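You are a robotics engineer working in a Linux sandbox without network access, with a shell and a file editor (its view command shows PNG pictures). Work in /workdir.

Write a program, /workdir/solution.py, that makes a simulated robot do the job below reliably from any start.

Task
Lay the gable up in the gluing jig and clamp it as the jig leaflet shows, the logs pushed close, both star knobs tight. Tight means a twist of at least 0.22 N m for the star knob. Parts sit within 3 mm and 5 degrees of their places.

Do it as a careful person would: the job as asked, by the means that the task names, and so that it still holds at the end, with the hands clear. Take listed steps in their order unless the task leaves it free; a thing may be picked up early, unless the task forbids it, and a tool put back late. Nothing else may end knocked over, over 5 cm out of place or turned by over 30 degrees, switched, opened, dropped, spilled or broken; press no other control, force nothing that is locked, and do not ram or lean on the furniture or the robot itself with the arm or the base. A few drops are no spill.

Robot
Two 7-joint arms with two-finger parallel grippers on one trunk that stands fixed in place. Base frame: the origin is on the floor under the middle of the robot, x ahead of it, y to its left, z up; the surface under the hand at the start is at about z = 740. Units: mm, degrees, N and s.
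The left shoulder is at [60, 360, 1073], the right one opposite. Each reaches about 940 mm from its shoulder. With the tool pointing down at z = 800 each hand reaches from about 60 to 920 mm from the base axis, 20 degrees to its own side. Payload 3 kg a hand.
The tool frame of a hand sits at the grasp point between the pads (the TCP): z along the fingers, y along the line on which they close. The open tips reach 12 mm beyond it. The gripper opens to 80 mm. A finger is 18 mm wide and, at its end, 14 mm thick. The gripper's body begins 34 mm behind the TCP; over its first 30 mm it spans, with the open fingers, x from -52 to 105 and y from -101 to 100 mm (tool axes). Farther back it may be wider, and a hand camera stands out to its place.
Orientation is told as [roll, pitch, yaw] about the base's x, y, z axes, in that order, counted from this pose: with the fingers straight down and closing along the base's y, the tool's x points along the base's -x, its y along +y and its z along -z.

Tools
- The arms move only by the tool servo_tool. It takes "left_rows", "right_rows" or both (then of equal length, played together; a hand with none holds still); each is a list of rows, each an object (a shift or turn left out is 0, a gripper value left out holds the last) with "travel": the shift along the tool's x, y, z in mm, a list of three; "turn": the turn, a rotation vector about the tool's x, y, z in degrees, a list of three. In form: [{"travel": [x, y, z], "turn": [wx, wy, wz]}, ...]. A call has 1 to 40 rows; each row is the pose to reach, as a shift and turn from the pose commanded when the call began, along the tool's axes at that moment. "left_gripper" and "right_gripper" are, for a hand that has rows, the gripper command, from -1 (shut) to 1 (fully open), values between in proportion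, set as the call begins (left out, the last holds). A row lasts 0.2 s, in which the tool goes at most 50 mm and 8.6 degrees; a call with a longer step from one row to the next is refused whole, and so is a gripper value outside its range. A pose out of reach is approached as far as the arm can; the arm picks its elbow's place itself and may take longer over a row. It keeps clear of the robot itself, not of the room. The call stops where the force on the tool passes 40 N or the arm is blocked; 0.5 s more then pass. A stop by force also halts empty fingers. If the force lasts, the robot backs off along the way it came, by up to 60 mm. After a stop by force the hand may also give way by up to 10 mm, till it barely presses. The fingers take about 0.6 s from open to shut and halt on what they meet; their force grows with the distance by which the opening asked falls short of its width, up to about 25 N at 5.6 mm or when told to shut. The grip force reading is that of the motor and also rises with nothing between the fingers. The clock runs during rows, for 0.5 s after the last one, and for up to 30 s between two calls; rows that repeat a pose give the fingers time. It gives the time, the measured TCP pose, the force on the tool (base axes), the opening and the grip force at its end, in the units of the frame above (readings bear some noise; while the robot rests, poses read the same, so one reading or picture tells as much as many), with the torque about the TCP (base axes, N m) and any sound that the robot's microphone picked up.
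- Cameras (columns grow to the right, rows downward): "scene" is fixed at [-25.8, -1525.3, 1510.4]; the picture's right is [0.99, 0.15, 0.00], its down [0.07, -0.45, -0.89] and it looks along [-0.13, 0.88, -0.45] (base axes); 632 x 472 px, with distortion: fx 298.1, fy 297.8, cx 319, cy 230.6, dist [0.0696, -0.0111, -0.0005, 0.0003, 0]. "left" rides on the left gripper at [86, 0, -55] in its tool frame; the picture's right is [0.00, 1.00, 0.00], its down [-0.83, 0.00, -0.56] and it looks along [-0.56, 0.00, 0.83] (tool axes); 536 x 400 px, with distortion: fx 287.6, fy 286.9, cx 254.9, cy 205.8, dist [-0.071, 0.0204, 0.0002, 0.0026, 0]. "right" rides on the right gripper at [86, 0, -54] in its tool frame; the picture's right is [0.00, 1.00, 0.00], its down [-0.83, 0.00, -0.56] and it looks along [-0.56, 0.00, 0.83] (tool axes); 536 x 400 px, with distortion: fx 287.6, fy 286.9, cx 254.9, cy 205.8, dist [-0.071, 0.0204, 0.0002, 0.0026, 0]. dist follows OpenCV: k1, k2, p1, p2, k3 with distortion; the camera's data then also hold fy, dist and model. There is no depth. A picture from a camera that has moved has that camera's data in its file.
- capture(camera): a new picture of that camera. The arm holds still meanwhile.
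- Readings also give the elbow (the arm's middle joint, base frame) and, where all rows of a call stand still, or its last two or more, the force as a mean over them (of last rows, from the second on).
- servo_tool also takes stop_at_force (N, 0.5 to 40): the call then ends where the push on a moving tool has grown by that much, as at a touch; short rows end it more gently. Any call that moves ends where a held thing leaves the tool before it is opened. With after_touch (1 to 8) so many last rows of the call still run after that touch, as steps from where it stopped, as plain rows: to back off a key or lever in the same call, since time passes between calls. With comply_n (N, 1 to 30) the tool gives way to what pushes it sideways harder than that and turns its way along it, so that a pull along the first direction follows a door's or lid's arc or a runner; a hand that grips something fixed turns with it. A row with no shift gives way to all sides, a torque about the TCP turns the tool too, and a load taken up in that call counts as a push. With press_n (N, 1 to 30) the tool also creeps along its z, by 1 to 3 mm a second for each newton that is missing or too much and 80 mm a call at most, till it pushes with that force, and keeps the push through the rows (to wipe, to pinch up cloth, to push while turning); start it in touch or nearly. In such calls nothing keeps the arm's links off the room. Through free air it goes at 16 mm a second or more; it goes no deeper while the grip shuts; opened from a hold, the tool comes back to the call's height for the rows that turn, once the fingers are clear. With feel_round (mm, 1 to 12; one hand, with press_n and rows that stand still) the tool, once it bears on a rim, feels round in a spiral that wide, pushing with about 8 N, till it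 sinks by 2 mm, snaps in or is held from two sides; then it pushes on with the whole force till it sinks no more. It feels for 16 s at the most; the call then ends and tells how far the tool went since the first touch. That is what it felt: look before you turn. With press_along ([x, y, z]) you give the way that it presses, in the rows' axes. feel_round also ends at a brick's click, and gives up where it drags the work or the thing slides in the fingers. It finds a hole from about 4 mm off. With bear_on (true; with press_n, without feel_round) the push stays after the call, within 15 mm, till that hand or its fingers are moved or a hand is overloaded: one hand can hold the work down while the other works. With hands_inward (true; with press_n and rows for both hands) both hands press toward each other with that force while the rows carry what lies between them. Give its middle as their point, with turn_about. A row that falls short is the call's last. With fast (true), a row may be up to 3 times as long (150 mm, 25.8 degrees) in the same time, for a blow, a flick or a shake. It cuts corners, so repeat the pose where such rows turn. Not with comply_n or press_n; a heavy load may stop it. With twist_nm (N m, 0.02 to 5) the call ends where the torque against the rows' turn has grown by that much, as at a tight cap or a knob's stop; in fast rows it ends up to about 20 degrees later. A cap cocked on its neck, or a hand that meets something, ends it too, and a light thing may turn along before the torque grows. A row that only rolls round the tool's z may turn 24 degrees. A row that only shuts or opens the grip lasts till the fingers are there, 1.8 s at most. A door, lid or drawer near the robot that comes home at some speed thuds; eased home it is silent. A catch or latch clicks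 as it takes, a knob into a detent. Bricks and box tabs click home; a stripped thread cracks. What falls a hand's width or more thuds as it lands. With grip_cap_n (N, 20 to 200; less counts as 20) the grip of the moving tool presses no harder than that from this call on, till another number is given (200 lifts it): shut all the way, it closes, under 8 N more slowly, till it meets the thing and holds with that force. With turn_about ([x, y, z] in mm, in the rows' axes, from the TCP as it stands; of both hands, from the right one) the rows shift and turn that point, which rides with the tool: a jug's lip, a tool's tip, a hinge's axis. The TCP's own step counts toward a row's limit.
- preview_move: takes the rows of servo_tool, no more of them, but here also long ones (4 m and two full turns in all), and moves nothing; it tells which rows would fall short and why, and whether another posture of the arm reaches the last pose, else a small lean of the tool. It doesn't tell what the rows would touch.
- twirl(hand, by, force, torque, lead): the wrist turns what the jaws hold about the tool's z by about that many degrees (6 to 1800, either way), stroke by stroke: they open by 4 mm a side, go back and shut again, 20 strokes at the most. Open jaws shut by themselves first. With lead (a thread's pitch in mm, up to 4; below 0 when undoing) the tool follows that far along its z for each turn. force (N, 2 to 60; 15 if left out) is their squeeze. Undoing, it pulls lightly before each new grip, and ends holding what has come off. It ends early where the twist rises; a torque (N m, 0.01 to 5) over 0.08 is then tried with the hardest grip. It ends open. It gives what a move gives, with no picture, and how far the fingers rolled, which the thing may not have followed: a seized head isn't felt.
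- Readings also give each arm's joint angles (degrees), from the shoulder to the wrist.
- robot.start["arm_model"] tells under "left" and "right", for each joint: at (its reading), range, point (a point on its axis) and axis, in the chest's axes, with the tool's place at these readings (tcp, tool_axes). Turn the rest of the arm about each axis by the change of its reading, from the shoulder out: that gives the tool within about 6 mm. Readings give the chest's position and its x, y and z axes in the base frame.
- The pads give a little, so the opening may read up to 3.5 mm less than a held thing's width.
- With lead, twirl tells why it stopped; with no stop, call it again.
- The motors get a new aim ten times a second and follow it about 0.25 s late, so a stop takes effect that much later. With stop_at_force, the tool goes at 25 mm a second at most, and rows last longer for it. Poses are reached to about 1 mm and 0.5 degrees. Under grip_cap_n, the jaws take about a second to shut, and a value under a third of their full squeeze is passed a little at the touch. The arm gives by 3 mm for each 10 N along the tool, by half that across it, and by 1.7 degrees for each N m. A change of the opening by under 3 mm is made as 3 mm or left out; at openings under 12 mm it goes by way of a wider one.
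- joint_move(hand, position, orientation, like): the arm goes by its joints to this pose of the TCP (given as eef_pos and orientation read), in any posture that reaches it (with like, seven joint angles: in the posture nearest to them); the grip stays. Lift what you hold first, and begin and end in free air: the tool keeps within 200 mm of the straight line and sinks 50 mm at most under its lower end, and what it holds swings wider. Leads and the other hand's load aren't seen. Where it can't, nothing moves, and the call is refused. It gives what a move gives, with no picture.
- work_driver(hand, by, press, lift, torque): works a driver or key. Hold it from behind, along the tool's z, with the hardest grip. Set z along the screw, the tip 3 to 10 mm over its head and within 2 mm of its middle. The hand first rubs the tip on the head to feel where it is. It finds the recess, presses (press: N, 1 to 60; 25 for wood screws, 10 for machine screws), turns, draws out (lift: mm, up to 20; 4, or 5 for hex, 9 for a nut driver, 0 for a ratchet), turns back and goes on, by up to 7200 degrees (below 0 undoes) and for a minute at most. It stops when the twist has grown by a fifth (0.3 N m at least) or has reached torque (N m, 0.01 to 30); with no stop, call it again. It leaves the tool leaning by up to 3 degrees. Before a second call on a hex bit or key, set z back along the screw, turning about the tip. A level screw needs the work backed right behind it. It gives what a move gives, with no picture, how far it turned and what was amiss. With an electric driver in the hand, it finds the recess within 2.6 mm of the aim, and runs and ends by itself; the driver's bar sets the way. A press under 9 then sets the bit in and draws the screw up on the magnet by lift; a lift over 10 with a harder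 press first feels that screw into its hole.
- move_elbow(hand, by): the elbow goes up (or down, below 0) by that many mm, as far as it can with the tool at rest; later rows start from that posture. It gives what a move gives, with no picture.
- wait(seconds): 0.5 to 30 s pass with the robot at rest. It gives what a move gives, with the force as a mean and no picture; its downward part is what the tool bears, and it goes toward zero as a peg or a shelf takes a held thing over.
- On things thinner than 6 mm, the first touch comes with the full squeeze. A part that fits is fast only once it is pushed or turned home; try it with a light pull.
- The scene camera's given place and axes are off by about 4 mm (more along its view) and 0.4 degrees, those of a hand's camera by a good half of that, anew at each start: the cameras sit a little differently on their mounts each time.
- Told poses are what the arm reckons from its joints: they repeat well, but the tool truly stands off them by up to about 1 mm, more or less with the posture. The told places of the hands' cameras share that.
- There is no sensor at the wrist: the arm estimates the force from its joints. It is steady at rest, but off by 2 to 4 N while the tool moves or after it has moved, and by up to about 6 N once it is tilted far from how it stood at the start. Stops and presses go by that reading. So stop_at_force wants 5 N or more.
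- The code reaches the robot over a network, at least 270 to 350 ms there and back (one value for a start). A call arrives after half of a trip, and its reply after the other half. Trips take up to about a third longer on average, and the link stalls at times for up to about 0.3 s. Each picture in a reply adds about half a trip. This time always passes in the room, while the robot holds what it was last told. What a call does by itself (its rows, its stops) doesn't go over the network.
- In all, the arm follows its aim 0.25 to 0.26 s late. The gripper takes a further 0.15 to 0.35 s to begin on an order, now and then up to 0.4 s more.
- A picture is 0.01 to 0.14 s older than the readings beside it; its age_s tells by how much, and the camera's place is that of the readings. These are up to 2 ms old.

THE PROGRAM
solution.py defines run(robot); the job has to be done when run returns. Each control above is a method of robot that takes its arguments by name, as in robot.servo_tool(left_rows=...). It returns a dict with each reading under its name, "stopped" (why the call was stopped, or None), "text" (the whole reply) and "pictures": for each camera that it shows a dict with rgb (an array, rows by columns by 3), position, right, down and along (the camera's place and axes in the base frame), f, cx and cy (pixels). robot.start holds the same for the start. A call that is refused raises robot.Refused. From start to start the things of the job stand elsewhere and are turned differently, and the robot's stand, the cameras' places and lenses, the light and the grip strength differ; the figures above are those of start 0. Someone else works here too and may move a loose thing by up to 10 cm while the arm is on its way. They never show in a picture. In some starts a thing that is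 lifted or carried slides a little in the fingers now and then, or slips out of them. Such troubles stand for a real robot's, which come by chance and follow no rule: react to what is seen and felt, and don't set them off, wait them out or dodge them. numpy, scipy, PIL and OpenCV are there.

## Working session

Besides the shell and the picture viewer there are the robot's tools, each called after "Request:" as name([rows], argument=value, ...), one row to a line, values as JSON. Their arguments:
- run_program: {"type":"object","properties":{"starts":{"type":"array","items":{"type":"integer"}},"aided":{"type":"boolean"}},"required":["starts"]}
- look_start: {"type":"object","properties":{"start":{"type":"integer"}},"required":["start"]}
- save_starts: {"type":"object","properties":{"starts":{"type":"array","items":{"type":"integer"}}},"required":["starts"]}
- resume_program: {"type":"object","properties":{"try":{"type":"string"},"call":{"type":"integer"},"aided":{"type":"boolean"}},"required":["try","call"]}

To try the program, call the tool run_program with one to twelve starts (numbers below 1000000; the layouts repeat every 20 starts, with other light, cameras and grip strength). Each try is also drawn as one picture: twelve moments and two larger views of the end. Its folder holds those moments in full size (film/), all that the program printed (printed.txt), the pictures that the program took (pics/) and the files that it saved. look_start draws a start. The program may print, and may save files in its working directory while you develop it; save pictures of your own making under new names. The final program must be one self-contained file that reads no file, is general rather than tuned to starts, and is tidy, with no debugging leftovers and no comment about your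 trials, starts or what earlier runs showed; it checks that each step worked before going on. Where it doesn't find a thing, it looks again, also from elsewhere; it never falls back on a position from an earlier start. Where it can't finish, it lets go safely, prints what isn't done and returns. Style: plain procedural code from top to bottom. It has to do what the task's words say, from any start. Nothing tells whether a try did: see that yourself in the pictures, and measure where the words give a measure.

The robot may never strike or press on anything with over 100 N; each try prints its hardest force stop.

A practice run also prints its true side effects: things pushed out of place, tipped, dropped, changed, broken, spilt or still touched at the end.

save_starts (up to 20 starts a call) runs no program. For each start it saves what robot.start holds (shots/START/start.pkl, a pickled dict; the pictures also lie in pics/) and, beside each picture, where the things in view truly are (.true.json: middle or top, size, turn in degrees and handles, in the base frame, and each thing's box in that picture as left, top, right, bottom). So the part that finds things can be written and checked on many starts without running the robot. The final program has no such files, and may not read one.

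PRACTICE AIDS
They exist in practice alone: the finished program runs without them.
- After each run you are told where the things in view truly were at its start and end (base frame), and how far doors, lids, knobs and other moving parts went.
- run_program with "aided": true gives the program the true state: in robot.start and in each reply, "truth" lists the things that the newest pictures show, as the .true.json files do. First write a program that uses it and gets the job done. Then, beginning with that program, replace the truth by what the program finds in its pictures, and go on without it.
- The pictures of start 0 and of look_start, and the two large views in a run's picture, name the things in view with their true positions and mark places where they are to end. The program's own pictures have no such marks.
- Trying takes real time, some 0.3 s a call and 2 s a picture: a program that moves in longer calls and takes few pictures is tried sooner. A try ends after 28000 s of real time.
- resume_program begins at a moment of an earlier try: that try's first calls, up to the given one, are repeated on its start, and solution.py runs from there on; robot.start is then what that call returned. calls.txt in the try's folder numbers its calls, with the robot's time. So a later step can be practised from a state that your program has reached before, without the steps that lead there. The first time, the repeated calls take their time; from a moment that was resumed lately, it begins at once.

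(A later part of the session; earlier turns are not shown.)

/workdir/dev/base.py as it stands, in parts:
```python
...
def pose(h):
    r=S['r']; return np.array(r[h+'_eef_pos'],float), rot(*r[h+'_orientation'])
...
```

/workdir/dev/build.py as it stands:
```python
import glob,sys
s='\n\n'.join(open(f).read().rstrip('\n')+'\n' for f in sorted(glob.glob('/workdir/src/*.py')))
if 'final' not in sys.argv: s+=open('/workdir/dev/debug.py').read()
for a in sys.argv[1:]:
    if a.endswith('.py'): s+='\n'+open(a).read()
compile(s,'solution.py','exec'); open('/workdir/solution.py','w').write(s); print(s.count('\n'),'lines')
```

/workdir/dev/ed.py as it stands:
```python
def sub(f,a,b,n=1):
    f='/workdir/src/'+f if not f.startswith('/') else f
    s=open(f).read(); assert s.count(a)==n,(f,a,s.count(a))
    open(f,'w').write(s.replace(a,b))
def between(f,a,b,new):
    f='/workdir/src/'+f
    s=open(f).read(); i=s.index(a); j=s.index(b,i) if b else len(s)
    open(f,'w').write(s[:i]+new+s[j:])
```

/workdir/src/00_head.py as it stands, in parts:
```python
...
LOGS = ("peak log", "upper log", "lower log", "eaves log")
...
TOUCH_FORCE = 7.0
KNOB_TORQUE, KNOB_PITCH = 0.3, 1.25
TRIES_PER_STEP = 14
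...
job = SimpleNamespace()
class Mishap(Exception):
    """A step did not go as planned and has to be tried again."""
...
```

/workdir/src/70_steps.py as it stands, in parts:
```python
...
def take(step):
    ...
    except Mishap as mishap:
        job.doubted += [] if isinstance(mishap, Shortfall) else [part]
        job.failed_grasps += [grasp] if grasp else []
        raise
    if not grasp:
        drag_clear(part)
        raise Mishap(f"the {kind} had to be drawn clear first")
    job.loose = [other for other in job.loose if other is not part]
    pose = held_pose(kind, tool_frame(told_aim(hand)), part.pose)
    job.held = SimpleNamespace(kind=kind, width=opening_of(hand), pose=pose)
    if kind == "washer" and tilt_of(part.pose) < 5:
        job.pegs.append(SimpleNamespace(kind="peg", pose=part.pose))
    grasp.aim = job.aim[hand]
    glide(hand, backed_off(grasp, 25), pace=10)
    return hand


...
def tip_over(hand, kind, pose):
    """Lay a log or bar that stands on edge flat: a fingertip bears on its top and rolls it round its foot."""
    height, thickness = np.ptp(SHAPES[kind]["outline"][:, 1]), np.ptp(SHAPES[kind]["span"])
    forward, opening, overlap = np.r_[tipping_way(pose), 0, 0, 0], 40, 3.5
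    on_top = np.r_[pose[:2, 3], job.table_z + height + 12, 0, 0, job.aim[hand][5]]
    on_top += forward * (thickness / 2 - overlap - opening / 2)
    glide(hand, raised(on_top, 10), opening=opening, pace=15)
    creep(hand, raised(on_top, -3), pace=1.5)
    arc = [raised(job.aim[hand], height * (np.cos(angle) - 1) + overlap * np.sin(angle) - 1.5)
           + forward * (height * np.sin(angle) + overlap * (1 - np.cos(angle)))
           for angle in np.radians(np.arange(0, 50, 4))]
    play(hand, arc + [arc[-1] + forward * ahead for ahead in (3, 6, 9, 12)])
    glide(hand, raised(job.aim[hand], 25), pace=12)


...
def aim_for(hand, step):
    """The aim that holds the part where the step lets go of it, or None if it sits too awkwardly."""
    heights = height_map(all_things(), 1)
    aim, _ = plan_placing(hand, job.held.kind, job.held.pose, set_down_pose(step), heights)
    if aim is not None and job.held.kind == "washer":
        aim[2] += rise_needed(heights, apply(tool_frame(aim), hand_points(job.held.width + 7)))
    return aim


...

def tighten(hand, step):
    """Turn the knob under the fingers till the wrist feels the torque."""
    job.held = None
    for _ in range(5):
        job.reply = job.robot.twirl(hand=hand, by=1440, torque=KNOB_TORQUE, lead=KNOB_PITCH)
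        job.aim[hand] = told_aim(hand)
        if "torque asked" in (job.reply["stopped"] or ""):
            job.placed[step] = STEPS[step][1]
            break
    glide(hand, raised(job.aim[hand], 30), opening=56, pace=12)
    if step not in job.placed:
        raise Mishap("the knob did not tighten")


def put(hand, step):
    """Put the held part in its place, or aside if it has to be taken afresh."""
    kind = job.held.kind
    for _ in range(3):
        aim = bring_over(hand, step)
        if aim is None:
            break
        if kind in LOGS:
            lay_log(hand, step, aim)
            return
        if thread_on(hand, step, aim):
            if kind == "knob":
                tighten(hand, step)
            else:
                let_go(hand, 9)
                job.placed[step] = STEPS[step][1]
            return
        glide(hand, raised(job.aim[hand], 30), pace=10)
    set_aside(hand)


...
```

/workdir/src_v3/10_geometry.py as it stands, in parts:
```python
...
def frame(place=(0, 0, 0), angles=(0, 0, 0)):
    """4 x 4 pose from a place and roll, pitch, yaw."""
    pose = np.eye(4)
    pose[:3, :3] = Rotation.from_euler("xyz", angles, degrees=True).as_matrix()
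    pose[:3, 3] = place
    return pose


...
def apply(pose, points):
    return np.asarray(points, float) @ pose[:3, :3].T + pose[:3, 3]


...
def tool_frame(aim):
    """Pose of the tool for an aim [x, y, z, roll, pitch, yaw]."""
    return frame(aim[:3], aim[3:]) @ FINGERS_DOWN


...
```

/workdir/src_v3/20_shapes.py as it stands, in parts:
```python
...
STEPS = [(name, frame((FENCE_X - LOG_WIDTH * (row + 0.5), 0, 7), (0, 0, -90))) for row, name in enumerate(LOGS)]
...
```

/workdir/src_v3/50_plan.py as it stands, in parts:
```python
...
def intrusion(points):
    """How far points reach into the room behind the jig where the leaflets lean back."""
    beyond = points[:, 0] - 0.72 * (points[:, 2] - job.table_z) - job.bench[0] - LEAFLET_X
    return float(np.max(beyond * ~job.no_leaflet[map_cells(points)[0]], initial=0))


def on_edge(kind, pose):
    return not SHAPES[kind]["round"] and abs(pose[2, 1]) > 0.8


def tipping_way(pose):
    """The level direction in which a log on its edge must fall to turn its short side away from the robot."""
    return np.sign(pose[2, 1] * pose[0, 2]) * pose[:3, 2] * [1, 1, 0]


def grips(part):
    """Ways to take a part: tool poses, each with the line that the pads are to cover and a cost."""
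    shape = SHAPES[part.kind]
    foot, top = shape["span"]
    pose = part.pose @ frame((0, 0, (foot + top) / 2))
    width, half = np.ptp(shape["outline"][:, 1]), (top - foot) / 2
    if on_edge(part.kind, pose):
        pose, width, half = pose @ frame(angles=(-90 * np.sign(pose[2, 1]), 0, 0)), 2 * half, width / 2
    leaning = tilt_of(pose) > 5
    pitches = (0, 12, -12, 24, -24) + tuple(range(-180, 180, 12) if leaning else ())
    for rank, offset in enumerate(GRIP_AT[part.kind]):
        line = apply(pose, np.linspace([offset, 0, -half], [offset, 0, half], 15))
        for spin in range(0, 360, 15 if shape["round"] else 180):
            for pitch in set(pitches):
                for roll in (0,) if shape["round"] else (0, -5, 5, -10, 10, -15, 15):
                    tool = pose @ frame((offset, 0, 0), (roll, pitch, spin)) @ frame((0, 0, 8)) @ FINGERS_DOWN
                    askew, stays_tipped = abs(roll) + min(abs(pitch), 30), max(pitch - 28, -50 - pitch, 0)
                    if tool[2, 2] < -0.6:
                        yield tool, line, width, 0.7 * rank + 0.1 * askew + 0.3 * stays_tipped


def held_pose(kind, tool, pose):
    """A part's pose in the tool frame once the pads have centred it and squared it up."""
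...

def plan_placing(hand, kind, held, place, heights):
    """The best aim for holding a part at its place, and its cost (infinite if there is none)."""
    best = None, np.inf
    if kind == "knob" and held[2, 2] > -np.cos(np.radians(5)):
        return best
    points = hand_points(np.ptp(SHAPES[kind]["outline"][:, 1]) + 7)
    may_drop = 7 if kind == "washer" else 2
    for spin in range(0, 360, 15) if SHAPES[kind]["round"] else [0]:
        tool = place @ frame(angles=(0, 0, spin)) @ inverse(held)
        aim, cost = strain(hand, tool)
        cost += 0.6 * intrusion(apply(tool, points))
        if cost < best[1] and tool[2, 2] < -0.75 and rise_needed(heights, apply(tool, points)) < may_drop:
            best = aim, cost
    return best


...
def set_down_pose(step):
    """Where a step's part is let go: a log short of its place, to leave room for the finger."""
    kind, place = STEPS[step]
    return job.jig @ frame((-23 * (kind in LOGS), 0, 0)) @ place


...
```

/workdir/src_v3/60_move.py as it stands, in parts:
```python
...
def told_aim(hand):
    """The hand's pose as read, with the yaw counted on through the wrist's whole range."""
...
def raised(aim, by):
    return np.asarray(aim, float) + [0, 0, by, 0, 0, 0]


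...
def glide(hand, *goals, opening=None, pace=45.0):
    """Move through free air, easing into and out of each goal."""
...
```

```bash
cd /workdir && cat > /tmp/e.py <<'EOF'
exec(open('dev/ed.py').read())
between('70_steps.py','def tighten(hand, step):','def put(hand, step):','''def twirl(hand, by, torque):
    """Turn the knob under the fingers, and tell why that ended early, if it did."""
    job.reply = job.robot.twirl(hand=hand, by=by, torque=torque, lead=KNOB_PITCH)
    job.aim[hand] = told_aim(hand)
    return job.reply["stopped"] or ""


def tighten(hand, step):
    """Run the knob down till the wrist feels the torque, and give it a firmer last stroke."""
    job.held, stop = None, ""
    for _ in range(5):
        stop = stop or twirl(hand, 1440, KNOB_TORQUE)
    if "torque asked" in stop or "too hard" in stop:
        twirl(hand, 45, LAST_STROKE_TORQUE)
        job.placed[step] = STEPS[step][1]
    glide(hand, raised(job.aim[hand], 30), opening=56, pace=12)
    if step not in job.placed:
        raise Mishap("the knob did not tighten")


''')
sub('00_head.py','KNOB_TORQUE, KNOB_PITCH = 0.3, 1.25','KNOB_TORQUE, LAST_STROKE_TORQUE, KNOB_PITCH = 0.3, 0.38, 1.25')
sub('50_plan.py','''def plan_placing(hand, kind, held, place, heights):
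    """The best aim for holding a part at its place, and its cost (infinite if there is none)."""''','''def plan_placing(hand, kind, held, place, heights, from_yaw=None):
    """The best aim for holding a part at its place, and its cost (infinite if there is none)."""''')
sub('50_plan.py','''        cost += 0.6 * intrusion(apply(tool, points))
        if cost''','''        cost += 0.6 * intrusion(apply(tool, points)) + (0 if from_yaw is None else 0.003 * abs(aim[5] - from_yaw))
        if cost''')
sub('70_steps.py','job.held.pose, set_down_pose(step), heights)','job.held.pose, set_down_pose(step), heights, job.aim[hand][5])')
EOF
cat dev/ed.py; python /tmp/e.py; grep -n "def tighten" -A14 src/70_steps.py | head -20; grep -n "def put" src/70_steps.py
```

```text
def sub(f,a,b,n=1):
    f='/workdir/src/'+f if not f.startswith('/') else f
    s=open(f).read(); assert s.count(a)==n,(f,a,s.count(a))
    open(f,'w').write(s.replace(a,b))
def between(f,a,b,new):
    f='/workdir/src/'+f
    s=open(f).read(); i=s.index(a); j=s.index(b,i) if b else len(s)
    open(f,'w').write(s[:i]+new+s[j:])
304:def tighten(hand, step):
305-    """Run the knob down till the wrist feels the torque, and give it a firmer last stroke."""
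306-    job.held, stop = None, ""
307-    for _ in range(5):
308-        stop = stop or twirl(hand, 1440, KNOB_TORQUE)
309-    if "torque asked" in stop or "too hard" in stop:
310-        twirl(hand, 45, LAST_STROKE_TORQUE)
311-        job.placed[step] = STEPS[step][1]
312-    glide(hand, raised(job.aim[hand], 30), opening=56, pace=12)
313-    if step not in job.placed:
314-        raise Mishap("the knob did not tighten")
315-
316-
317-def put(hand, step):
318-    """Put the held part in its place, or aside if it has to be taken afresh."""
--
389:def tighten_again(hand, step):
390-    aim, _ = plan_placing(hand, "knob", frame((0, 0, 12)) @ FINGERS_DOWN, job.jig @ STEPS[step][1], height_map([]))
391-    if aim is None:
392-        raise Mishap("the knob is out of reach")
317:def put(hand, step):
```

```bash
cd /workdir && grep -n "tipping_way" src/*.py && cat > /tmp/e.py <<'EOF'
exec(open('dev/ed.py').read())
between('50_plan.py','def tipping_way(pose):','def grips(part):','''def top_outward(part):
    """A part's pose. A log on its edge has likely rolled off its board, so its top face looks away from that."""
    to_board = (job.boards.get(1, part).pose - part.pose)[:3, 3]
    swapped = part.kind in LOGS and on_edge(part.kind, part.pose) and part.pose[:3, 2] @ to_board > 0
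    return part.pose @ frame(angles=(0, 180 * swapped, 0))


''')
sub('70_steps.py','''    forward, opening, overlap = np.r_[tipping_way(pose), 0, 0, 0], 40, 3.5''','''    forward, opening, overlap = np.r_[-pose[:2, 2], 0, 0, 0, 0], 40, 3.5''')
sub('70_steps.py','''    pose = held_pose(kind, tool_frame(told_aim(hand)), part.pose)''','''    pose = held_pose(kind, tool_frame(told_aim(hand)), top_outward(part))''')
sub('70_steps.py','''    """Lay a log or bar that stands on edge flat: a fingertip bears on its top and rolls it round its foot."""''','''    """Lay a log or bar that stands on edge flat, face up: a fingertip bears on it and rolls it round its foot."""''')
EOF
python /tmp/e.py; cat > dev/x_two.py <<'EOF'
TRIES_PER_STEP=5
class _Enough(BaseException): pass
_next=do_next_step
def do_next_step(after_mishap):
    if len(job.placed)>=1: raise _Enough
    _next(after_mishap)
_run2=run
def run(robot):
    try: _run2(robot)
    except _Enough: print('ENOUGH',len(job.placed))
EOF
python dev/build.py dev/x_two.py
```

```text
src/50_plan.py:82:def tipping_way(pose):
src/70_steps.py:215:    forward, opening, overlap = np.r_[tipping_way(pose), 0, 0, 0], 40, 3.5
1639 lines
```

Request:
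run_program(starts=[256,276,296], aided=true)

```text
start 256: the program ran to its end; ended at 183 s after 74 calls; force stops 0; side effects: none; picture: runs/030_start256/film.png
truly, at the start (base frame, mm): eaves mitered log middle [625.0, 271.0, 756.0], turned -90.0 degrees; lower mitered log middle [495.0, 287.0, 756.0], turned -90.0 degrees; upper mitered log middle [690.0, 263.0, 756.0], turned -90.0 degrees; peak mitered log middle [417.0, 277.0, 750.0], turned -108.0 degrees; heel spacer middle [640.0, -401.0, 756.0], turned 98.0 degrees; clamping bar middle [486.0, -281.0, 755.0], turned 92.0 degrees; thick washer middle [626.0, -253.0, 758.0], turned -92.0 degrees; heel spacer middle [689.0, -473.0, 756.0], turned -118.0 degrees; clamping bar middle [552.0, -439.0, 755.0], turned 107.0 degrees; thick washer middle [624.0, -323.0, 758.0], turned -92.0 degrees; star knob middle [691.0, -269.0, 759.0], turned -116.0 degrees; star knob middle [742.0, -413.0, 759.0], turned 40.0 degrees; gable stock board middle [600.0, 275.0, 744.0], turned -90.0 degrees; clamp board middle [603.0, -342.0, 751.0], turned -92.0 degrees; gluing jig middle [620.0, -30.0, 771.0], turned -90.0 degrees; bed leaflet middle [889.0, -450.0, 873.0], turned -90.0 degrees
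truly, at the end (base frame, mm): eaves mitered log middle [625.0, 271.0, 756.0], turned -90.0 degrees; lower mitered log middle [495.0, 287.0, 756.0], turned -90.0 degrees; upper mitered log middle [690.0, 263.0, 756.0], turned -90.0 degrees; peak mitered log middle [619.0, -30.0, 768.0], turned -90.0 degrees; clamping bar middle [486.0, -281.0, 755.0], turned 92.0 degrees; thick washer middle [626.0, -253.0, 758.0], turned -92.0 degrees; clamping bar middle [552.0, -439.0, 755.0], turned 107.0 degrees; star knob middle [691.0, -269.0, 759.0], turned -116.0 degrees; star knob middle [742.0, -413.0, 759.0], turned 40.0 degrees; gluing jig middle [620.0, -30.0, 771.0], turned -90.0 degrees; jig leaflet middle [885.0, 20.0, 873.0], turned -90.0 degrees; gable stock board middle [600.0, 275.0, 744.0], turned -90.0 degrees; clamp board middle [603.0, -342.0, 751.0], turned -92.0 degrees
truly, parts that move: gift box left side turns from 90 (shut) to 0 (open) degrees: 0 at the start, 0 to 0 on the way, 0 at the end
ENOUGH 1

start 276: the program ran to its end; ended at 179 s after 74 calls; force stops 0; side effects: none; picture: runs/030_start276/film.png
truly, at the start (base frame, mm): eaves mitered log middle [625.0, 271.0, 756.0], turned -90.0 degrees; lower mitered log middle [495.0, 287.0, 756.0], turned -90.0 degrees; upper mitered log middle [690.0, 263.0, 756.0], turned -90.0 degrees; peak mitered log middle [417.0, 277.0, 750.0], turned -108.0 degrees; heel spacer middle [640.0, -401.0, 756.0], turned 98.0 degrees; clamping bar middle [486.0, -281.0, 755.0], turned 92.0 degrees; thick washer middle [626.0, -253.0, 758.0], turned -92.0 degrees; heel spacer middle [689.0, -473.0, 756.0], turned -118.0 degrees; clamping bar middle [552.0, -439.0, 755.0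], turned 107.0 degrees; thick washer middle [623.0, -323.0, 758.0], turned -92.0 degrees; star knob middle [691.0, -269.0, 759.0], turned -116.0 degrees; star knob middle [742.0, -413.0, 759.0], turned 40.0 degrees; gable stock board middle [600.0, 275.0, 744.0], turned -90.0 degrees; clamp board middle [603.0, -343.0, 751.0], turned -92.0 degrees; gluing jig middle [620.0, -30.0, 771.0], turned -90.0 degrees
truly, at the end (base frame, mm): eaves mitered log middle [625.0, 271.0, 756.0], turned -90.0 degrees; lower mitered log middle [495.0, 287.0, 756.0], turned -90.0 degrees; upper mitered log middle [690.0, 263.0, 756.0], turned -90.0 degrees; peak mitered log middle [619.0, -30.0, 768.0], turned -90.0 degrees; heel spacer middle [640.0, -401.0, 756.0], turned 98.0 degrees; clamping bar middle [486.0, -281.0, 755.0], turned 92.0 degrees; thick washer middle [626.0, -253.0, 758.0], turned -92.0 degrees; heel spacer middle [689.0, -473.0, 756.0], turned -118.0 degrees; clamping bar middle [552.0, -439.0, 755.0], turned 107.0 degrees; star knob middle [691.0, -269.0, 759.0], turned -116.0 degrees; star knob middle [742.0, -413.0, 759.0], turned 40.0 degrees; gluing jig middle [620.0, -30.0, 771.0], turned -90.0 degrees; jig leaflet middle [885.0, 20.0, 873.0], turned -90.0 degrees; gable stock board middle [600.0, 275.0, 744.0], turned -90.0 degrees; clamp board middle [603.0, -343.0, 751.0], turned -92.0 degrees
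ENOUGH 1

start 296: the program ran to its end; ended at 184 s after 74 calls; force stops 0; side effects: none; picture: runs/030_start296/film.png
truly, at the start (base frame, mm): eaves mitered log middle [625.0, 271.0, 756.0], turned -90.0 degrees; lower mitered log middle [495.0, 287.0, 756.0], turned -90.0 degrees; upper mitered log middle [690.0, 263.0, 756.0], turned -90.0 degrees; peak mitered log middle [417.0, 277.0, 750.0], turned -108.0 degrees; heel spacer middle [640.0, -401.0, 756.0], turned 98.0 degrees; clamping bar middle [486.0, -281.0, 755.0], turned 92.0 degrees; thick washer middle [626.0, -253.0, 758.0], turned -92.0 degrees; heel spacer middle [689.0, -473.0, 756.0], turned -118.0 degrees; clamping bar middle [552.0, -439.0, 755.0], turned 107.0 degrees; thick washer middle [624.0, -323.0, 758.0], turned -92.0 degrees; star knob middle [691.0, -269.0, 759.0], turned -116.0 degrees; star knob middle [742.0, -413.0, 759.0], turned 40.0 degrees; clamp board middle [603.0, -342.0, 751.0], turned -92.0 degrees; gable stock board middle [600.0, 275.0, 744.0], turned -90.0 degrees; gluing jig middle [620.0, -30.0, 771.0], turned -90.0 degrees
truly, at the end (base frame, mm): eaves mitered log middle [625.0, 271.0, 756.0], turned -90.0 degrees; lower mitered log middle [495.0, 287.0, 756.0], turned -90.0 degrees; upper mitered log middle [690.0, 263.0, 756.0], turned -90.0 degrees; peak mitered log middle [619.0, -30.0, 768.0], turned -90.0 degrees; clamping bar middle [486.0, -281.0, 755.0], turned 92.0 degrees; thick washer middle [626.0, -253.0, 758.0], turned -92.0 degrees; clamping bar middle [552.0, -439.0, 755.0], turned 107.0 degrees; star knob middle [691.0, -269.0, 759.0], turned -116.0 degrees; gluing jig middle [620.0, -30.0, 771.0],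 turned -90.0 degrees; jig leaflet middle [885.0, 20.0, 873.0], turned -90.0 degrees; gable stock board middle [600.0, 275.0, 744.0], turned -90.0 degrees; clamp board middle [603.0, -342.0, 751.0], turned -92.0 degrees
ENOUGH 1
```

```bash
cd /workdir && python dev/build.py; rm -rf src_v4; cp -r src src_v4
```

```text
1628 lines
```

Request:
run_program(starts=[242,243,244,245,246,247,248,249,260,263,264,257], aided=true)

```text
start 242: the program ran to its end; ended at 923 s after 258 calls; force stops 0; side effects: none; picture: runs/031_start242/film.png
truly, at the start (base frame, mm): eaves mitered log middle [525.0, 371.0, 756.0], turned -90.0 degrees; lower mitered log middle [380.0, 452.0, 756.0], turned 92.0 degrees; upper mitered log middle [590.0, 363.0, 756.0], turned -90.0 degrees; peak mitered log middle [461.0, 397.0, 756.0], turned 113.0 degrees; heel spacer middle [415.0, -374.0, 756.0], turned -105.0 degrees; clamping bar middle [356.0, -298.0, 755.0], turned -103.0 degrees; thick washer middle [520.0, -145.0, 758.0], turned -90.0 degrees; heel spacer middle [568.0, -329.0, 756.0], turned -38.0 degrees; clamping bar middle [450.0, -215.0, 755.0], turned -90.0 degrees; thick washer middle [520.0, -215.0, 758.0], turned -90.0 degrees; star knob middle [631.0, -195.0, 759.0], turned -45.0 degrees; star knob middle [365.0, -158.0, 759.0], turned 166.0 degrees; gable stock board middle [500.0, 375.0, 744.0], turned -90.0 degrees; gluing jig middle [520.0, 70.0, 771.0], turned -90.0 degrees; jig leaflet middle [780.0, 202.0, 873.0], turned -91.0 degrees; clamp board middle [500.0, -235.0, 751.0], turned -90.0 degrees
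truly, at the end (base frame, mm): eaves mitered log middle [460.0, 70.0, 768.0], turned -90.0 degrees; lower mitered log middle [479.0, 70.0, 768.0], turned -90.0 degrees; upper mitered log middle [499.0, 70.0, 768.0], turned -90.0 degrees; peak mitered log middle [519.0, 70.0, 768.0], turned -90.0 degrees; heel spacer middle [596.0, 104.0, 768.0], turned -75.0 degrees; clamping bar middle [528.0, 34.0, 781.0], turned 0.0 degrees; thick washer middle [554.0, 34.0, 789.0], turned -90.0 degrees; heel spacer middle [596.0, 34.0, 768.0], turned -8.0 degrees; clamping bar middle [528.0, 104.0, 781.0], turned 0.0 degrees; star knob middle [554.0, 104.0, 801.0], turned -53.0 degrees; star knob middle [554.0, 34.0, 801.0], turned 126.0 degrees
The gable is laid up and clamped.

start 243: the program ran to its end; ended at 967 s after 270 calls; force stops 0; side effects: none; picture: runs/031_start243/film.png
truly, at the start (base frame, mm): eaves mitered log middle [649.0, 256.0, 756.0], turned -90.0 degrees; lower mitered log middle [510.0, 227.0, 756.0], turned 106.0 degrees; upper mitered log middle [713.0, 271.0, 756.0], turned -89.0 degrees; peak mitered log middle [582.0, 285.0, 756.0], turned -89.0 degrees; heel spacer middle [541.0, -447.0, 756.0], turned 147.0 degrees; clamping bar middle [540.0, -315.0, 755.0], turned -90.0 degrees; thick washer middle [670.0, -245.0, 758.0], turned -90.0 degrees; heel spacer middle [652.0, -494.0, 747.0], turned -110.0 degrees; clamping bar middle [600.0, -315.0, 755.0], turned -90.0 degrees; thick washer middle [670.0, -315.0, 758.0], turned -90.0 degrees; star knob middle [763.0, -309.0, 759.0], turned 72.0 degrees; star knob middle [816.0, -427.0, 753.0], turned 115.0 degrees; clamp board middle [650.0, -335.0, 751.0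], turned -90.0 degrees; gable stock board middle [622.0, 282.0, 744.0], turned -89.0 degrees; gluing jig middle [670.0, -30.0, 771.0], turned -90.0 degrees
truly, at the end (base frame, mm): eaves mitered log middle [609.0, -30.0, 768.0], turned -90.0 degrees; lower mitered log middle [629.0, -30.0, 768.0], turned -90.0 degrees; upper mitered log middle [648.0, -30.0, 768.0], turned -90.0 degrees; peak mitered log middle [668.0, -31.0, 768.0], turned -90.0 degrees; clamping bar middle [677.0, 4.0, 781.0], turned 0.0 degrees; thick washer middle [703.0, -66.0, 789.0], turned -90.0 degrees; clamping bar middle [677.0, -65.0, 781.0], turned -1.0 degrees; star knob middle [703.0, 4.0, 801.0], turned 70.0 degrees; star knob middle [703.0, -66.0, 801.0], turned 116.0 degrees
truly, parts that move: gift box left side turns from 90 (shut) to 0 (open) degrees: 0 at the start, 0 to 0 on the way, 0 at the end; gift box left back ear turns from 90 (shut) to 0 (open) degrees: 0 at the start, 0 to 0 on the way, 0 at the end; gift box left lid wing turns from 90 (shut) to 0 (open) degrees: 0 at the start, 0 to 0 on the way, 0 at the end; gift box left front ear turns from 90 (shut) to 0 (open) degrees: -0 at the start, -0 to -0 on the way, -0 at the end
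The gable is laid up and clamped.

start 244: the program ran to its end; ended at 254 s after 124 calls; force stops 0; side effects: jig log is still touched; picture: runs/031_start244/film.png
truly, at the start (base frame, mm): eaves mitered log middle [625.0, 421.0, 756.0], turned -90.0 degrees; lower mitered log middle [434.0, 364.0, 752.0], turned 100.0 degrees; upper mitered log middle [690.0, 413.0, 756.0], turned -90.0 degrees; peak mitered log middle [531.0, 474.0, 756.0], turned 86.0 degrees; heel spacer middle [641.0, -261.0, 756.0], turned 81.0 degrees; clamping bar middle [454.0, -239.0, 753.0], turned -71.0 degrees; thick washer middle [634.0, -97.0, 758.0], turned -90.0 degrees; heel spacer middle [702.0, -314.0, 756.0], turned -154.0 degrees; clamping bar middle [570.0, -247.0, 755.0], turned -96.0 degrees; thick washer middle [634.0, -167.0, 758.0], turned -90.0 degrees; star knob middle [754.0, -180.0, 759.0], turned -97.0 degrees; star knob middle [712.0, -113.0, 759.0], turned 144.0 degrees; gable stock board middle [600.0, 425.0, 744.0], turned -90.0 degrees; gluing jig middle [620.0, 120.0, 771.0], turned -90.0 degrees; clamp board middle [614.0, -187.0, 751.0], turned -90.0 degrees
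truly, at the end (base frame, mm): eaves mitered log middle [625.0, 421.0, 756.0], turned -90.0 degrees; lower mitered log middle [483.0, 210.0, 948.0], turned -18.0 degrees; upper mitered log middle [599.0, 120.0, 768.0], turned -90.0 degrees; peak mitered log middle [619.0, 120.0, 768.0], turned -90.0 degrees; clamping bar middle [454.0, -239.0, 753.0], turned -71.0 degrees; clamping bar middle [570.0, -247.0, 755.0], turned -96.0 degrees; star knob middle [754.0, -180.0, 759.0], turned -97.0 degrees; gluing jig middle [620.0, 120.0, 771.0], turned -90.0 degrees; gable stock board middle [600.0, 425.0, 744.0], turned -90.0 degrees; jig leaflet middle [885.0, 170.0, 873.0], turned -90.0 degrees
Setback: the left arm did not get there
Setback: the left arm did not get there
Setback: the left arm did not get there
Setback: the left arm did not get there
Setback: the left arm did not get there
Setback: the left arm did not get there
Setback: the left arm did not get there
Setback: it found no way there; nothing moved
Setback: the left arm did not get there
Setback: it found no way there; nothing moved
Setback: the left arm did not get there
Setback: it found no way there; nothing moved
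Setback: the left arm did not get there
Setback: it found no way there; nothing moved
Not done: lower log, eaves log, spacer, spacer, bar, bar, washer, washer, knob, knob

start 245: the program ran to its end; ended at 936 s after 266 calls; force stops 0; side effects: none; picture: runs/031_start245/film.png
truly, at the start (base frame, mm): eaves mitered log middle [475.0, 371.0, 756.0], turned -90.0 degrees; lower mitered log middle [314.0, 327.0, 756.0], turned 131.0 degrees; upper mitered log middle [553.0, 314.0, 756.0], turned 90.0 degrees; peak mitered log middle [322.0, 456.0, 756.0], turned -178.0 degrees; heel spacer middle [519.0, -266.0, 756.0], turned -52.0 degrees; clamping bar middle [304.0, -157.0, 755.0], turned 117.0 degrees; thick washer middle [470.0, -145.0, 758.0], turned -90.0 degrees; clamping bar middle [400.0, -215.0, 755.0], turned -90.0 degrees; thick washer middle [470.0, -215.0, 758.0], turned -90.0 degrees; star knob middle [592.0, -283.0, 759.0], turned -70.0 degrees; star knob middle [516.0, -348.0, 759.0], turned 1.0 degrees; gable stock board middle [450.0, 375.0, 744.0], turned -90.0 degrees; gluing jig middle [470.0, 70.0, 771.0], turned -90.0 degrees; clamp board middle [450.0, -235.0, 751.0], turned -90.0 degrees; jig leaflet middle [723.0, 129.0, 873.0], turned -92.0 degrees; bed leaflet middle [739.0, -350.0, 873.0], turned -90.0 degrees
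truly, at the end (base frame, mm): eaves mitered log middle [410.0, 70.0, 768.0], turned -90.0 degrees; lower mitered log middle [429.0, 70.0, 768.0], turned -90.0 degrees; upper mitered log middle [449.0, 70.0, 768.0], turned -90.0 degrees; peak mitered log middle [468.0, 70.0, 768.0], turned -90.0 degrees; heel spacer middle [545.0, 105.0, 768.0], turned -30.0 degrees; clamping bar middle [477.0, 35.0, 781.0], turned 0.0 degrees; thick washer middle [503.0, 35.0, 789.0], turned -88.0 degrees; heel spacer middle [545.0, 35.0, 768.0], turned 45.0 degrees; clamping bar middle [478.0, 104.0, 781.0], turned 0.0 degrees; star knob middle [504.0, 35.0, 801.0], turned -86.0 degrees; star knob middle [504.0, 105.0, 801.0], turned 5.0 degrees
Setback: the eaves log is no longer where it was
The gable is laid up and clamped.

start 246: the program ran to its end; ended at 954 s after 264 calls; force stops 0; side effects: none; picture: runs/031_start246/film.png
truly, at the start (base frame, mm): eaves mitered log middle [475.0, 421.0, 756.0], turned -90.0 degrees; lower mitered log middle [345.0, 437.0, 756.0], turned -90.0 degrees; upper mitered log middle [540.0, 413.0, 756.0], turned -90.0 degrees; peak mitered log middle [437.0, 526.0, 756.0], turned -84.0 degrees; heel spacer middle [456.0, -277.0, 756.0], turned -3.0 degrees; thick washer middle [482.0, -104.0, 758.0], turned -89.0 degrees; clamping bar middle [414.0, -176.0, 755.0], turned -89.0 degrees; thick washer middle [484.0, -174.0, 758.0], turned -89.0 degrees; star knob middle [568.0, -299.0, 759.0], turned 92.0 degrees; star knob middle [549.0, -189.0, 759.0], turned 99.0 degrees; gable stock board middle [450.0, 425.0, 744.0], turned -90.0 degrees; gluing jig middle [470.0, 120.0, 771.0], turned -90.0 degrees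; jig leaflet middle [735.0, 170.0, 873.0], turned -90.0 degrees; clamp board middle [464.0, -195.0, 751.0], turned -89.0 degrees; doll blanket middle [744.0, 575.0, 761.0], its own corners [[713.0, 575.0, 741.0], [721.0, 476.0, 742.0], [759.0, 507.0, 753.0], [848.0, 692.0, 750.0]], 29% lying open; bed leaflet middle [739.0, -300.0, 873.0], turned -90.0 degrees
truly, at the end (base frame, mm): eaves mitered log middle [409.0, 119.0, 768.0], turned -91.0 degrees; lower mitered log middle [428.0, 119.0, 768.0], turned -91.0 degrees; upper mitered log middle [448.0, 118.0, 768.0], turned -91.0 degrees; peak mitered log middle [467.0, 117.0, 768.0], turned -91.0 degrees; heel spacer middle [545.0, 151.0, 768.0], turned 29.0 degrees; clamping bar middle [476.0, 82.0, 781.0], turned -1.0 degrees; thick washer middle [502.0, 82.0, 789.0], turned -75.0 degrees; heel spacer middle [544.0, 81.0, 768.0], turned -168.0 degrees; clamping bar middle [478.0, 152.0, 781.0], turned -1.0 degrees; star knob middle [502.0, 82.0, 801.0], turned 95.0 degrees; star knob middle [503.0, 152.0, 801.0], turned 69.0 degrees
Setback: the lower log is no longer where it was
The gable is laid up and clamped.

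start 247: the program ran to its end; ended at 902 s after 248 calls; force stops 0; side effects: none; picture: runs/031_start247/film.png
truly, at the start (base frame, mm): eaves mitered log middle [558.0, 322.0, 756.0], turned -89.0 degrees; lower mitered log middle [427.0, 336.0, 756.0], turned -89.0 degrees; upper mitered log middle [623.0, 315.0, 756.0], turned -89.0 degrees; peak mitered log middle [489.0, 402.0, 756.0], turned -112.0 degrees; clamping bar middle [635.0, -429.0, 755.0], turned -78.0 degrees; thick washer middle [570.0, -195.0, 758.0], turned -90.0 degrees; clamping bar middle [407.0, -327.0, 755.0], turned 58.0 degrees; thick washer middle [570.0, -265.0, 758.0], turned -90.0 degrees; star knob middle [514.0, -371.0, 759.0], turned 149.0 degrees; star knob middle [668.0, -229.0, 759.0], turned -112.0 degrees; gable stock board middle [532.0, 326.0, 744.0], turned -89.0 degrees; clamp board middle [550.0, -285.0, 751.0], turned -90.0 degrees; bed leaflet middle [839.0, -400.0, 873.0], turned -90.0 degrees; gluing jig middle [570.0, 20.0, 771.0], turned -90.0 degrees; jig leaflet middle [835.0, 70.0, 873.0], turned -90.0 degrees; doll blanket middle [844.0, 475.0, 761.0], its own corners [[813.0, 475.0, 741.0], [821.0, 377.0, 742.0], [859.0, 408.0, 753.0], [948.0, 593.0, 750.0]], 29% lying open
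truly, at the end (base frame, mm): eaves mitered log middle [509.0, 20.0, 768.0], turned -90.0 degrees; lower mitered log middle [528.0, 21.0, 768.0], turned -90.0 degrees; upper mitered log middle [548.0, 20.0, 768.0], turned -90.0 degrees; peak mitered log middle [568.0, 20.0, 768.0], turned -90.0 degrees; clamping bar middle [577.0, 54.0, 781.0], turned 0.0 degrees; thick washer middle [603.0, -15.0, 789.0], turned -75.0 degrees; clamping bar middle [577.0, -15.0, 781.0], turned 0.0 degrees; star knob middle [603.0, 55.0, 801.0], turned 136.0 degrees; star knob middle [603.0, -15.0, 801.0], turned -125.0 degrees
truly, parts that move: gift box left side turns from 90 (shut) to 0 (open) degrees: 0 at the start, 0 to 0 on the way, 0 at the end; gift box left lid wing turns from 90 (shut) to 0 (open) degrees: 0 at the start, 0 to 0 on the way, 0 at the end; gift box left back ear turns from 90 (shut) to 0 (open) degrees: 0 at the start, 0 to 0 on the way, 0 at the end; gift box left front ear turns from 90 (shut) to 0 (open) degrees: -0 at the start, -0 to -0 on the way, -0 at the end
The gable is laid up and clamped.

start 248: the program ran to its end; ended at 899 s after 246 calls; force stops 0; side effects: none; picture: runs/031_start248/film.png
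truly, at the start (base frame, mm): eaves mitered log middle [475.0, 271.0, 756.0], turned -90.0 degrees; lower mitered log middle [308.0, 348.0, 756.0], turned -114.0 degrees; upper mitered log middle [540.0, 263.0, 756.0], turned -90.0 degrees; peak mitered log middle [410.0, 279.0, 756.0], turned -90.0 degrees; heel spacer middle [416.0, -351.0, 756.0], turned -92.0 degrees; clamping bar middle [303.0, -405.0, 755.0], turned -87.0 degrees; thick washer middle [449.0, -243.0, 758.0], turned -92.0 degrees; heel spacer middle [553.0, -343.0, 756.0], turned 68.0 degrees; clamping bar middle [477.0, -447.0, 755.0], turned 146.0 degrees; thick washer middle [447.0, -313.0, 758.0], turned -92.0 degrees; star knob middle [537.0, -263.0, 759.0], turned 161.0 degrees; star knob middle [493.0, -326.0, 759.0], turned -86.0 degrees; jig leaflet middle [725.0, 71.0, 873.0], turned -90.0 degrees; gluing jig middle [470.0, -30.0, 771.0], turned -90.0 degrees; clamp board middle [426.0, -332.0, 751.0], turned -92.0 degrees; gable stock board middle [450.0, 275.0, 744.0], turned -90.0 degrees
truly, at the end (base frame, mm): eaves mitered log middle [408.0, -30.0, 768.0], turned -90.0 degrees; lower mitered log middle [428.0, -30.0, 768.0], turned -90.0 degrees; upper mitered log middle [447.0, -30.0, 768.0], turned -90.0 degrees; peak mitered log middle [467.0, -31.0, 768.0], turned -90.0 degrees; thick washer middle [502.0, -66.0, 789.0], turned -77.0 degrees; star knob middle [503.0, 4.0, 801.0], turned 143.0 degrees
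The gable is laid up and clamped.

start 249: the program ran to its end; ended at 962 s after 268 calls; force stops 0; side effects: none; picture: runs/031_start249/film.png
truly, at the start (base frame, mm): eaves mitered log middle [625.0, 371.0, 756.0], turned -90.0 degrees; lower mitered log middle [484.0, 417.0, 756.0], turned -61.0 degrees; upper mitered log middle [690.0, 363.0, 756.0], turned -90.0 degrees; peak mitered log middle [560.0, 379.0, 756.0], turned -90.0 degrees; heel spacer middle [722.0, -287.0, 756.0], turned -45.0 degrees; clamping bar middle [480.0, -214.0, 755.0], turned -94.0 degrees; thick washer middle [615.0, -153.0, 758.0], turned -94.0 degrees; heel spacer middle [518.0, -381.0, 756.0], turned 20.0 degrees; clamping bar middle [532.0, -198.0, 755.0], turned -104.0 degrees; thick washer middle [610.0, -223.0, 758.0], turned -94.0 degrees; star knob middle [603.0, -368.0, 759.0], turned 168.0 degrees; star knob middle [682.0, -382.0, 759.0], turned -128.0 degrees; clamp board middle [589.0, -241.0, 751.0], turned -94.0 degrees; gable stock board middle [600.0, 375.0, 744.0], turned -90.0 degrees; gluing jig middle [620.0, 70.0, 771.0], turned -90.0 degrees
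truly, at the end (base frame, mm): eaves mitered log middle [559.0, 69.0, 768.0], turned -91.0 degrees; lower mitered log middle [579.0, 69.0, 768.0], turned -91.0 degrees; upper mitered log middle [598.0, 68.0, 768.0], turned -91.0 degrees; peak mitered log middle [618.0, 68.0, 768.0], turned -91.0 degrees; heel spacer middle [695.0, 32.0, 768.0], turned -27.0 degrees; clamping bar middle [626.0, 32.0, 781.0], turned 0.0 degrees; thick washer middle [652.0, 32.0, 789.0], turned 176.0 degrees; heel spacer middle [695.0, 102.0, 768.0], turned 44.0 degrees; clamping bar middle [628.0, 102.0, 781.0], turned -1.0 degrees; star knob middle [653.0, 33.0, 801.0], turned -148.0 degrees; star knob middle [654.0, 103.0, 801.0], turned -128.0 degrees
truly, parts that move: gift box left side turns from 90 (shut) to 0 (open) degrees: 0 at the start, 0 to 0 on the way, 0 at the end
Setback: the knob is no longer where it was
The gable is laid up and clamped.

start 260: the program ran to its end; ended at 1108 s after 338 calls; force stops 0; side effects: none; picture: runs/031_start260/film.png
truly, at the start (base frame, mm): eaves mitered log middle [625.0, 321.0, 756.0], turned -90.0 degrees; lower mitered log middle [462.0, 302.0, 756.0], turned -70.0 degrees; upper mitered log middle [690.0, 313.0, 756.0], turned -90.0 degrees; peak mitered log middle [560.0, 403.0, 756.0], turned -118.0 degrees; heel spacer middle [523.0, -412.0, 756.0], turned -54.0 degrees; clamping bar middle [439.0, -377.0, 751.0], turned 92.0 degrees; thick washer middle [610.0, -201.0, 758.0], turned -88.0 degrees; heel spacer middle [437.0, -265.0, 753.0], turned 2.0 degrees; clamping bar middle [530.0, -264.0, 755.0], turned 91.0 degrees; thick washer middle [613.0, -271.0, 758.0], turned -88.0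 degrees; star knob middle [758.0, -267.0, 753.0], turned 166.0 degrees; star knob middle [673.0, -414.0, 759.0], turned 39.0 degrees; gable stock board middle [600.0, 325.0, 744.0], turned -90.0 degrees; clamp board middle [594.0, -292.0, 751.0], turned -88.0 degrees; gluing jig middle [620.0, 20.0, 771.0], turned -90.0 degrees; jig leaflet middle [872.0, 54.0, 873.0], turned -89.0 degrees
truly, at the end (base frame, mm): eaves mitered log middle [559.0, 20.0, 768.0], turned -90.0 degrees; lower mitered log middle [579.0, 20.0, 768.0], turned -90.0 degrees; upper mitered log middle [598.0, 20.0, 768.0], turned -90.0 degrees; peak mitered log middle [618.0, 20.0, 768.0], turned -90.0 degrees; clamping bar middle [627.0, -15.0, 781.0], turned 0.0 degrees; thick washer middle [653.0, -15.0, 789.0], turned -119.0 degrees; clamping bar middle [627.0, 54.0, 781.0], turned 0.0 degrees; star knob middle [653.0, -15.0, 801.0], turned 102.0 degrees; star knob middle [653.0, 55.0, 801.0], turned -72.0 degrees
truly, parts that move: gift box left side turns from 90 (shut) to 0 (open) degrees: 0 at the start, 0 to 0 on the way, 0 at the end
The gable is laid up and clamped.

start 263: the program ran to its end; ended at 1383 s after 359 calls; force stops 0; side effects: none; picture: runs/031_start263/film.png
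truly, at the start (base frame, mm): eaves mitered log middle [649.0, 256.0, 756.0], turned -90.0 degrees; lower mitered log middle [510.0, 228.0, 756.0], turned 106.0 degrees; upper mitered log middle [713.0, 272.0, 756.0], turned -89.0 degrees; peak mitered log middle [582.0, 285.0, 756.0], turned -89.0 degrees; heel spacer middle [541.0, -447.0, 756.0], turned 147.0 degrees; clamping bar middle [540.0, -315.0, 755.0], turned -90.0 degrees; thick washer middle [670.0, -245.0, 758.0], turned -90.0 degrees; heel spacer middle [652.0, -493.0, 747.0], turned -110.0 degrees; clamping bar middle [600.0, -315.0, 755.0], turned -90.0 degrees; thick washer middle [670.0, -315.0, 758.0], turned -90.0 degrees; star knob middle [763.0, -309.0, 759.0], turned 72.0 degrees; star knob middle [816.0, -426.0, 753.0], turned 115.0 degrees; gable stock board middle [622.0, 282.0, 744.0], turned -89.0 degrees; clamp board middle [650.0, -335.0, 751.0], turned -90.0 degrees; gluing jig middle [670.0, -30.0, 771.0], turned -90.0 degrees; jig leaflet middle [919.0, 10.0, 873.0], turned -92.0 degrees
truly, at the end (base frame, mm): eaves mitered log middle [609.0, -31.0, 768.0], turned -90.0 degrees; lower mitered log middle [628.0, -30.0, 768.0], turned -90.0 degrees; clamping bar middle [676.0, 3.0, 781.0], turned 0.0 degrees; clamping bar middle [677.0, -66.0, 781.0], turned -1.0 degrees; star knob middle [703.0, 4.0, 801.0], turned 64.0 degrees; star knob middle [702.0, -66.0, 801.0], turned 86.0 degrees
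truly, parts that move: gift box left lid wing turns from 90 (shut) to 0 (open) degrees: 0 at the start, 0 to 0 on the way, 0 at the end; gift box left back ear turns from 90 (shut) to 0 (open) degrees: 0 at the start, 0 to 0 on the way, 0 at the end; gift box left side turns from 90 (shut) to 0 (open) degrees: 0 at the start, 0 to 0 on the way, 0 at the end; gift box left front ear turns from 90 (shut) to 0 (open) degrees: -0 at the start, -0 to -0 on the way, -0 at the end
Setback: the lower log met something on its way down
Setback: the spacer is no longer where it was
Setback: the right arm did not get there
The gable is laid up and clamped.

start 264: the program ran to its end; ended at 1417 s after 413 calls; force stops 0; side effects: none; picture: runs/031_start264/film.png
truly, at the start (base frame, mm): eaves mitered log middle [625.0, 421.0, 756.0], turned -90.0 degrees; lower mitered log middle [434.0, 364.0, 752.0], turned 100.0 degrees; upper mitered log middle [690.0, 413.0, 756.0], turned -90.0 degrees; peak mitered log middle [531.0, 474.0, 756.0], turned 86.0 degrees; heel spacer middle [641.0, -261.0, 756.0], turned 81.0 degrees; thick washer middle [634.0, -97.0, 758.0], turned -90.0 degrees; heel spacer middle [702.0, -314.0, 756.0], turned -154.0 degrees; clamping bar middle [570.0, -247.0, 755.0], turned -96.0 degrees; thick washer middle [634.0, -167.0, 758.0], turned -90.0 degrees; star knob middle [754.0, -180.0, 759.0], turned -97.0 degrees; star knob middle [712.0, -113.0, 759.0], turned 144.0 degrees; clamp board middle [614.0, -187.0, 751.0], turned -90.0 degrees; gable stock board middle [600.0, 425.0, 744.0], turned -90.0 degrees; gluing jig middle [620.0, 120.0, 771.0], turned -90.0 degrees; bed leaflet middle [889.0, -300.0, 873.0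], turned -90.0 degrees
truly, at the end (base frame, mm): eaves mitered log middle [560.0, 120.0, 768.0], turned -90.0 degrees; lower mitered log middle [579.0, 120.0, 768.0], turned -90.0 degrees; upper mitered log middle [599.0, 120.0, 768.0], turned -90.0 degrees; peak mitered log middle [618.0, 119.0, 768.0], turned -90.0 degrees; heel spacer middle [696.0, 154.0, 768.0], turned 97.0 degrees; clamping bar middle [628.0, 155.0, 781.0], turned 0.0 degrees; thick washer middle [653.0, 85.0, 789.0], turned 45.0 degrees; heel spacer middle [696.0, 85.0, 768.0], turned -125.0 degrees; clamping bar middle [627.0, 84.0, 781.0], turned 0.0 degrees; thick washer middle [653.0, 155.0, 789.0], turned 61.0 degrees; star knob middle [654.0, 84.0, 801.0], turned -92.0 degrees; star knob middle [654.0, 154.0, 801.0], turned 113.0 degrees
truly, parts that move: gift box left side turns from 90 (shut) to 0 (open) degrees: 0 at the start, 0 to 0 on the way, 0 at the end; gift box left back ear turns from 90 (shut) to 0 (open) degrees: 0 at the start, 0 to 0 on the way, 0 at the end; gift box left lid wing turns from 90 (shut) to 0 (open) degrees: 0 at the start, 0 to 0 on the way, 0 at the end; gift box lid turns from 90 (shut) to 0 (open) degrees: 0 at the start, 0 to 0 on the way, 0 at the end; gift box back wall turns from 90 (shut) to 0 (open) degrees: -0 at the start, -0 to -0 on the way, -0 at the end; gift box left front ear turns from 90 (shut) to 0 (open) degrees: -0 at the start, -0 to -0 on the way, -0 at the end
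Setback: the jaws did not close on the washer
Setback: the washer is no longer where it was
Setback: the washer slipped out of the fingers
The gable is laid up and clamped.

start 257: the program ran to its end; ended at 923 s after 255 calls; force stops 0; side effects: none; picture: runs/031_start257/film.png
truly, at the start (base frame, mm): eaves mitered log middle [677.0, 273.0, 756.0], turned -94.0 degrees; lower mitered log middle [509.0, 326.0, 756.0], turned -87.0 degrees; upper mitered log middle [741.0, 261.0, 756.0], turned -94.0 degrees; peak mitered log middle [595.0, 355.0, 756.0], turned -120.0 degrees; heel spacer middle [494.0, -392.0, 753.0], turned -179.0 degrees; clamping bar middle [523.0, -277.0, 755.0], turned 117.0 degrees; thick washer middle [671.0, -251.0, 758.0], turned -90.0 degrees; heel spacer middle [735.0, -440.0, 756.0], turned -42.0 degrees; clamping bar middle [602.0, -321.0, 755.0], turned -90.0 degrees; thick washer middle [672.0, -321.0, 758.0], turned -90.0 degrees; star knob middle [680.0, -386.0, 759.0], turned -103.0 degrees; star knob middle [783.0, -336.0, 759.0], turned -26.0 degrees; gable stock board middle [652.0, 279.0, 744.0], turned -94.0 degrees; clamp board middle [652.0, -341.0, 751.0], turned -90.0 degrees; gluing jig middle [670.0, -30.0, 771.0], turned -90.0 degrees; jig leaflet middle [935.0, 20.0, 873.0], turned -90.0 degrees
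truly, at the end (base frame, mm): eaves mitered log middle [609.0, -30.0, 768.0], turned -90.0 degrees; lower mitered log middle [629.0, -31.0, 768.0], turned -90.0 degrees; upper mitered log middle [648.0, -30.0, 768.0], turned -90.0 degrees; peak mitered log middle [668.0, -30.0, 768.0], turned -90.0 degrees; clamping bar middle [677.0, -66.0, 781.0], turned 0.0 degrees; thick washer middle [704.0, -66.0, 789.0], turned -91.0 degrees; clamping bar middle [677.0, 4.0, 781.0], turned 0.0 degrees
The gable is laid up and clamped.
```

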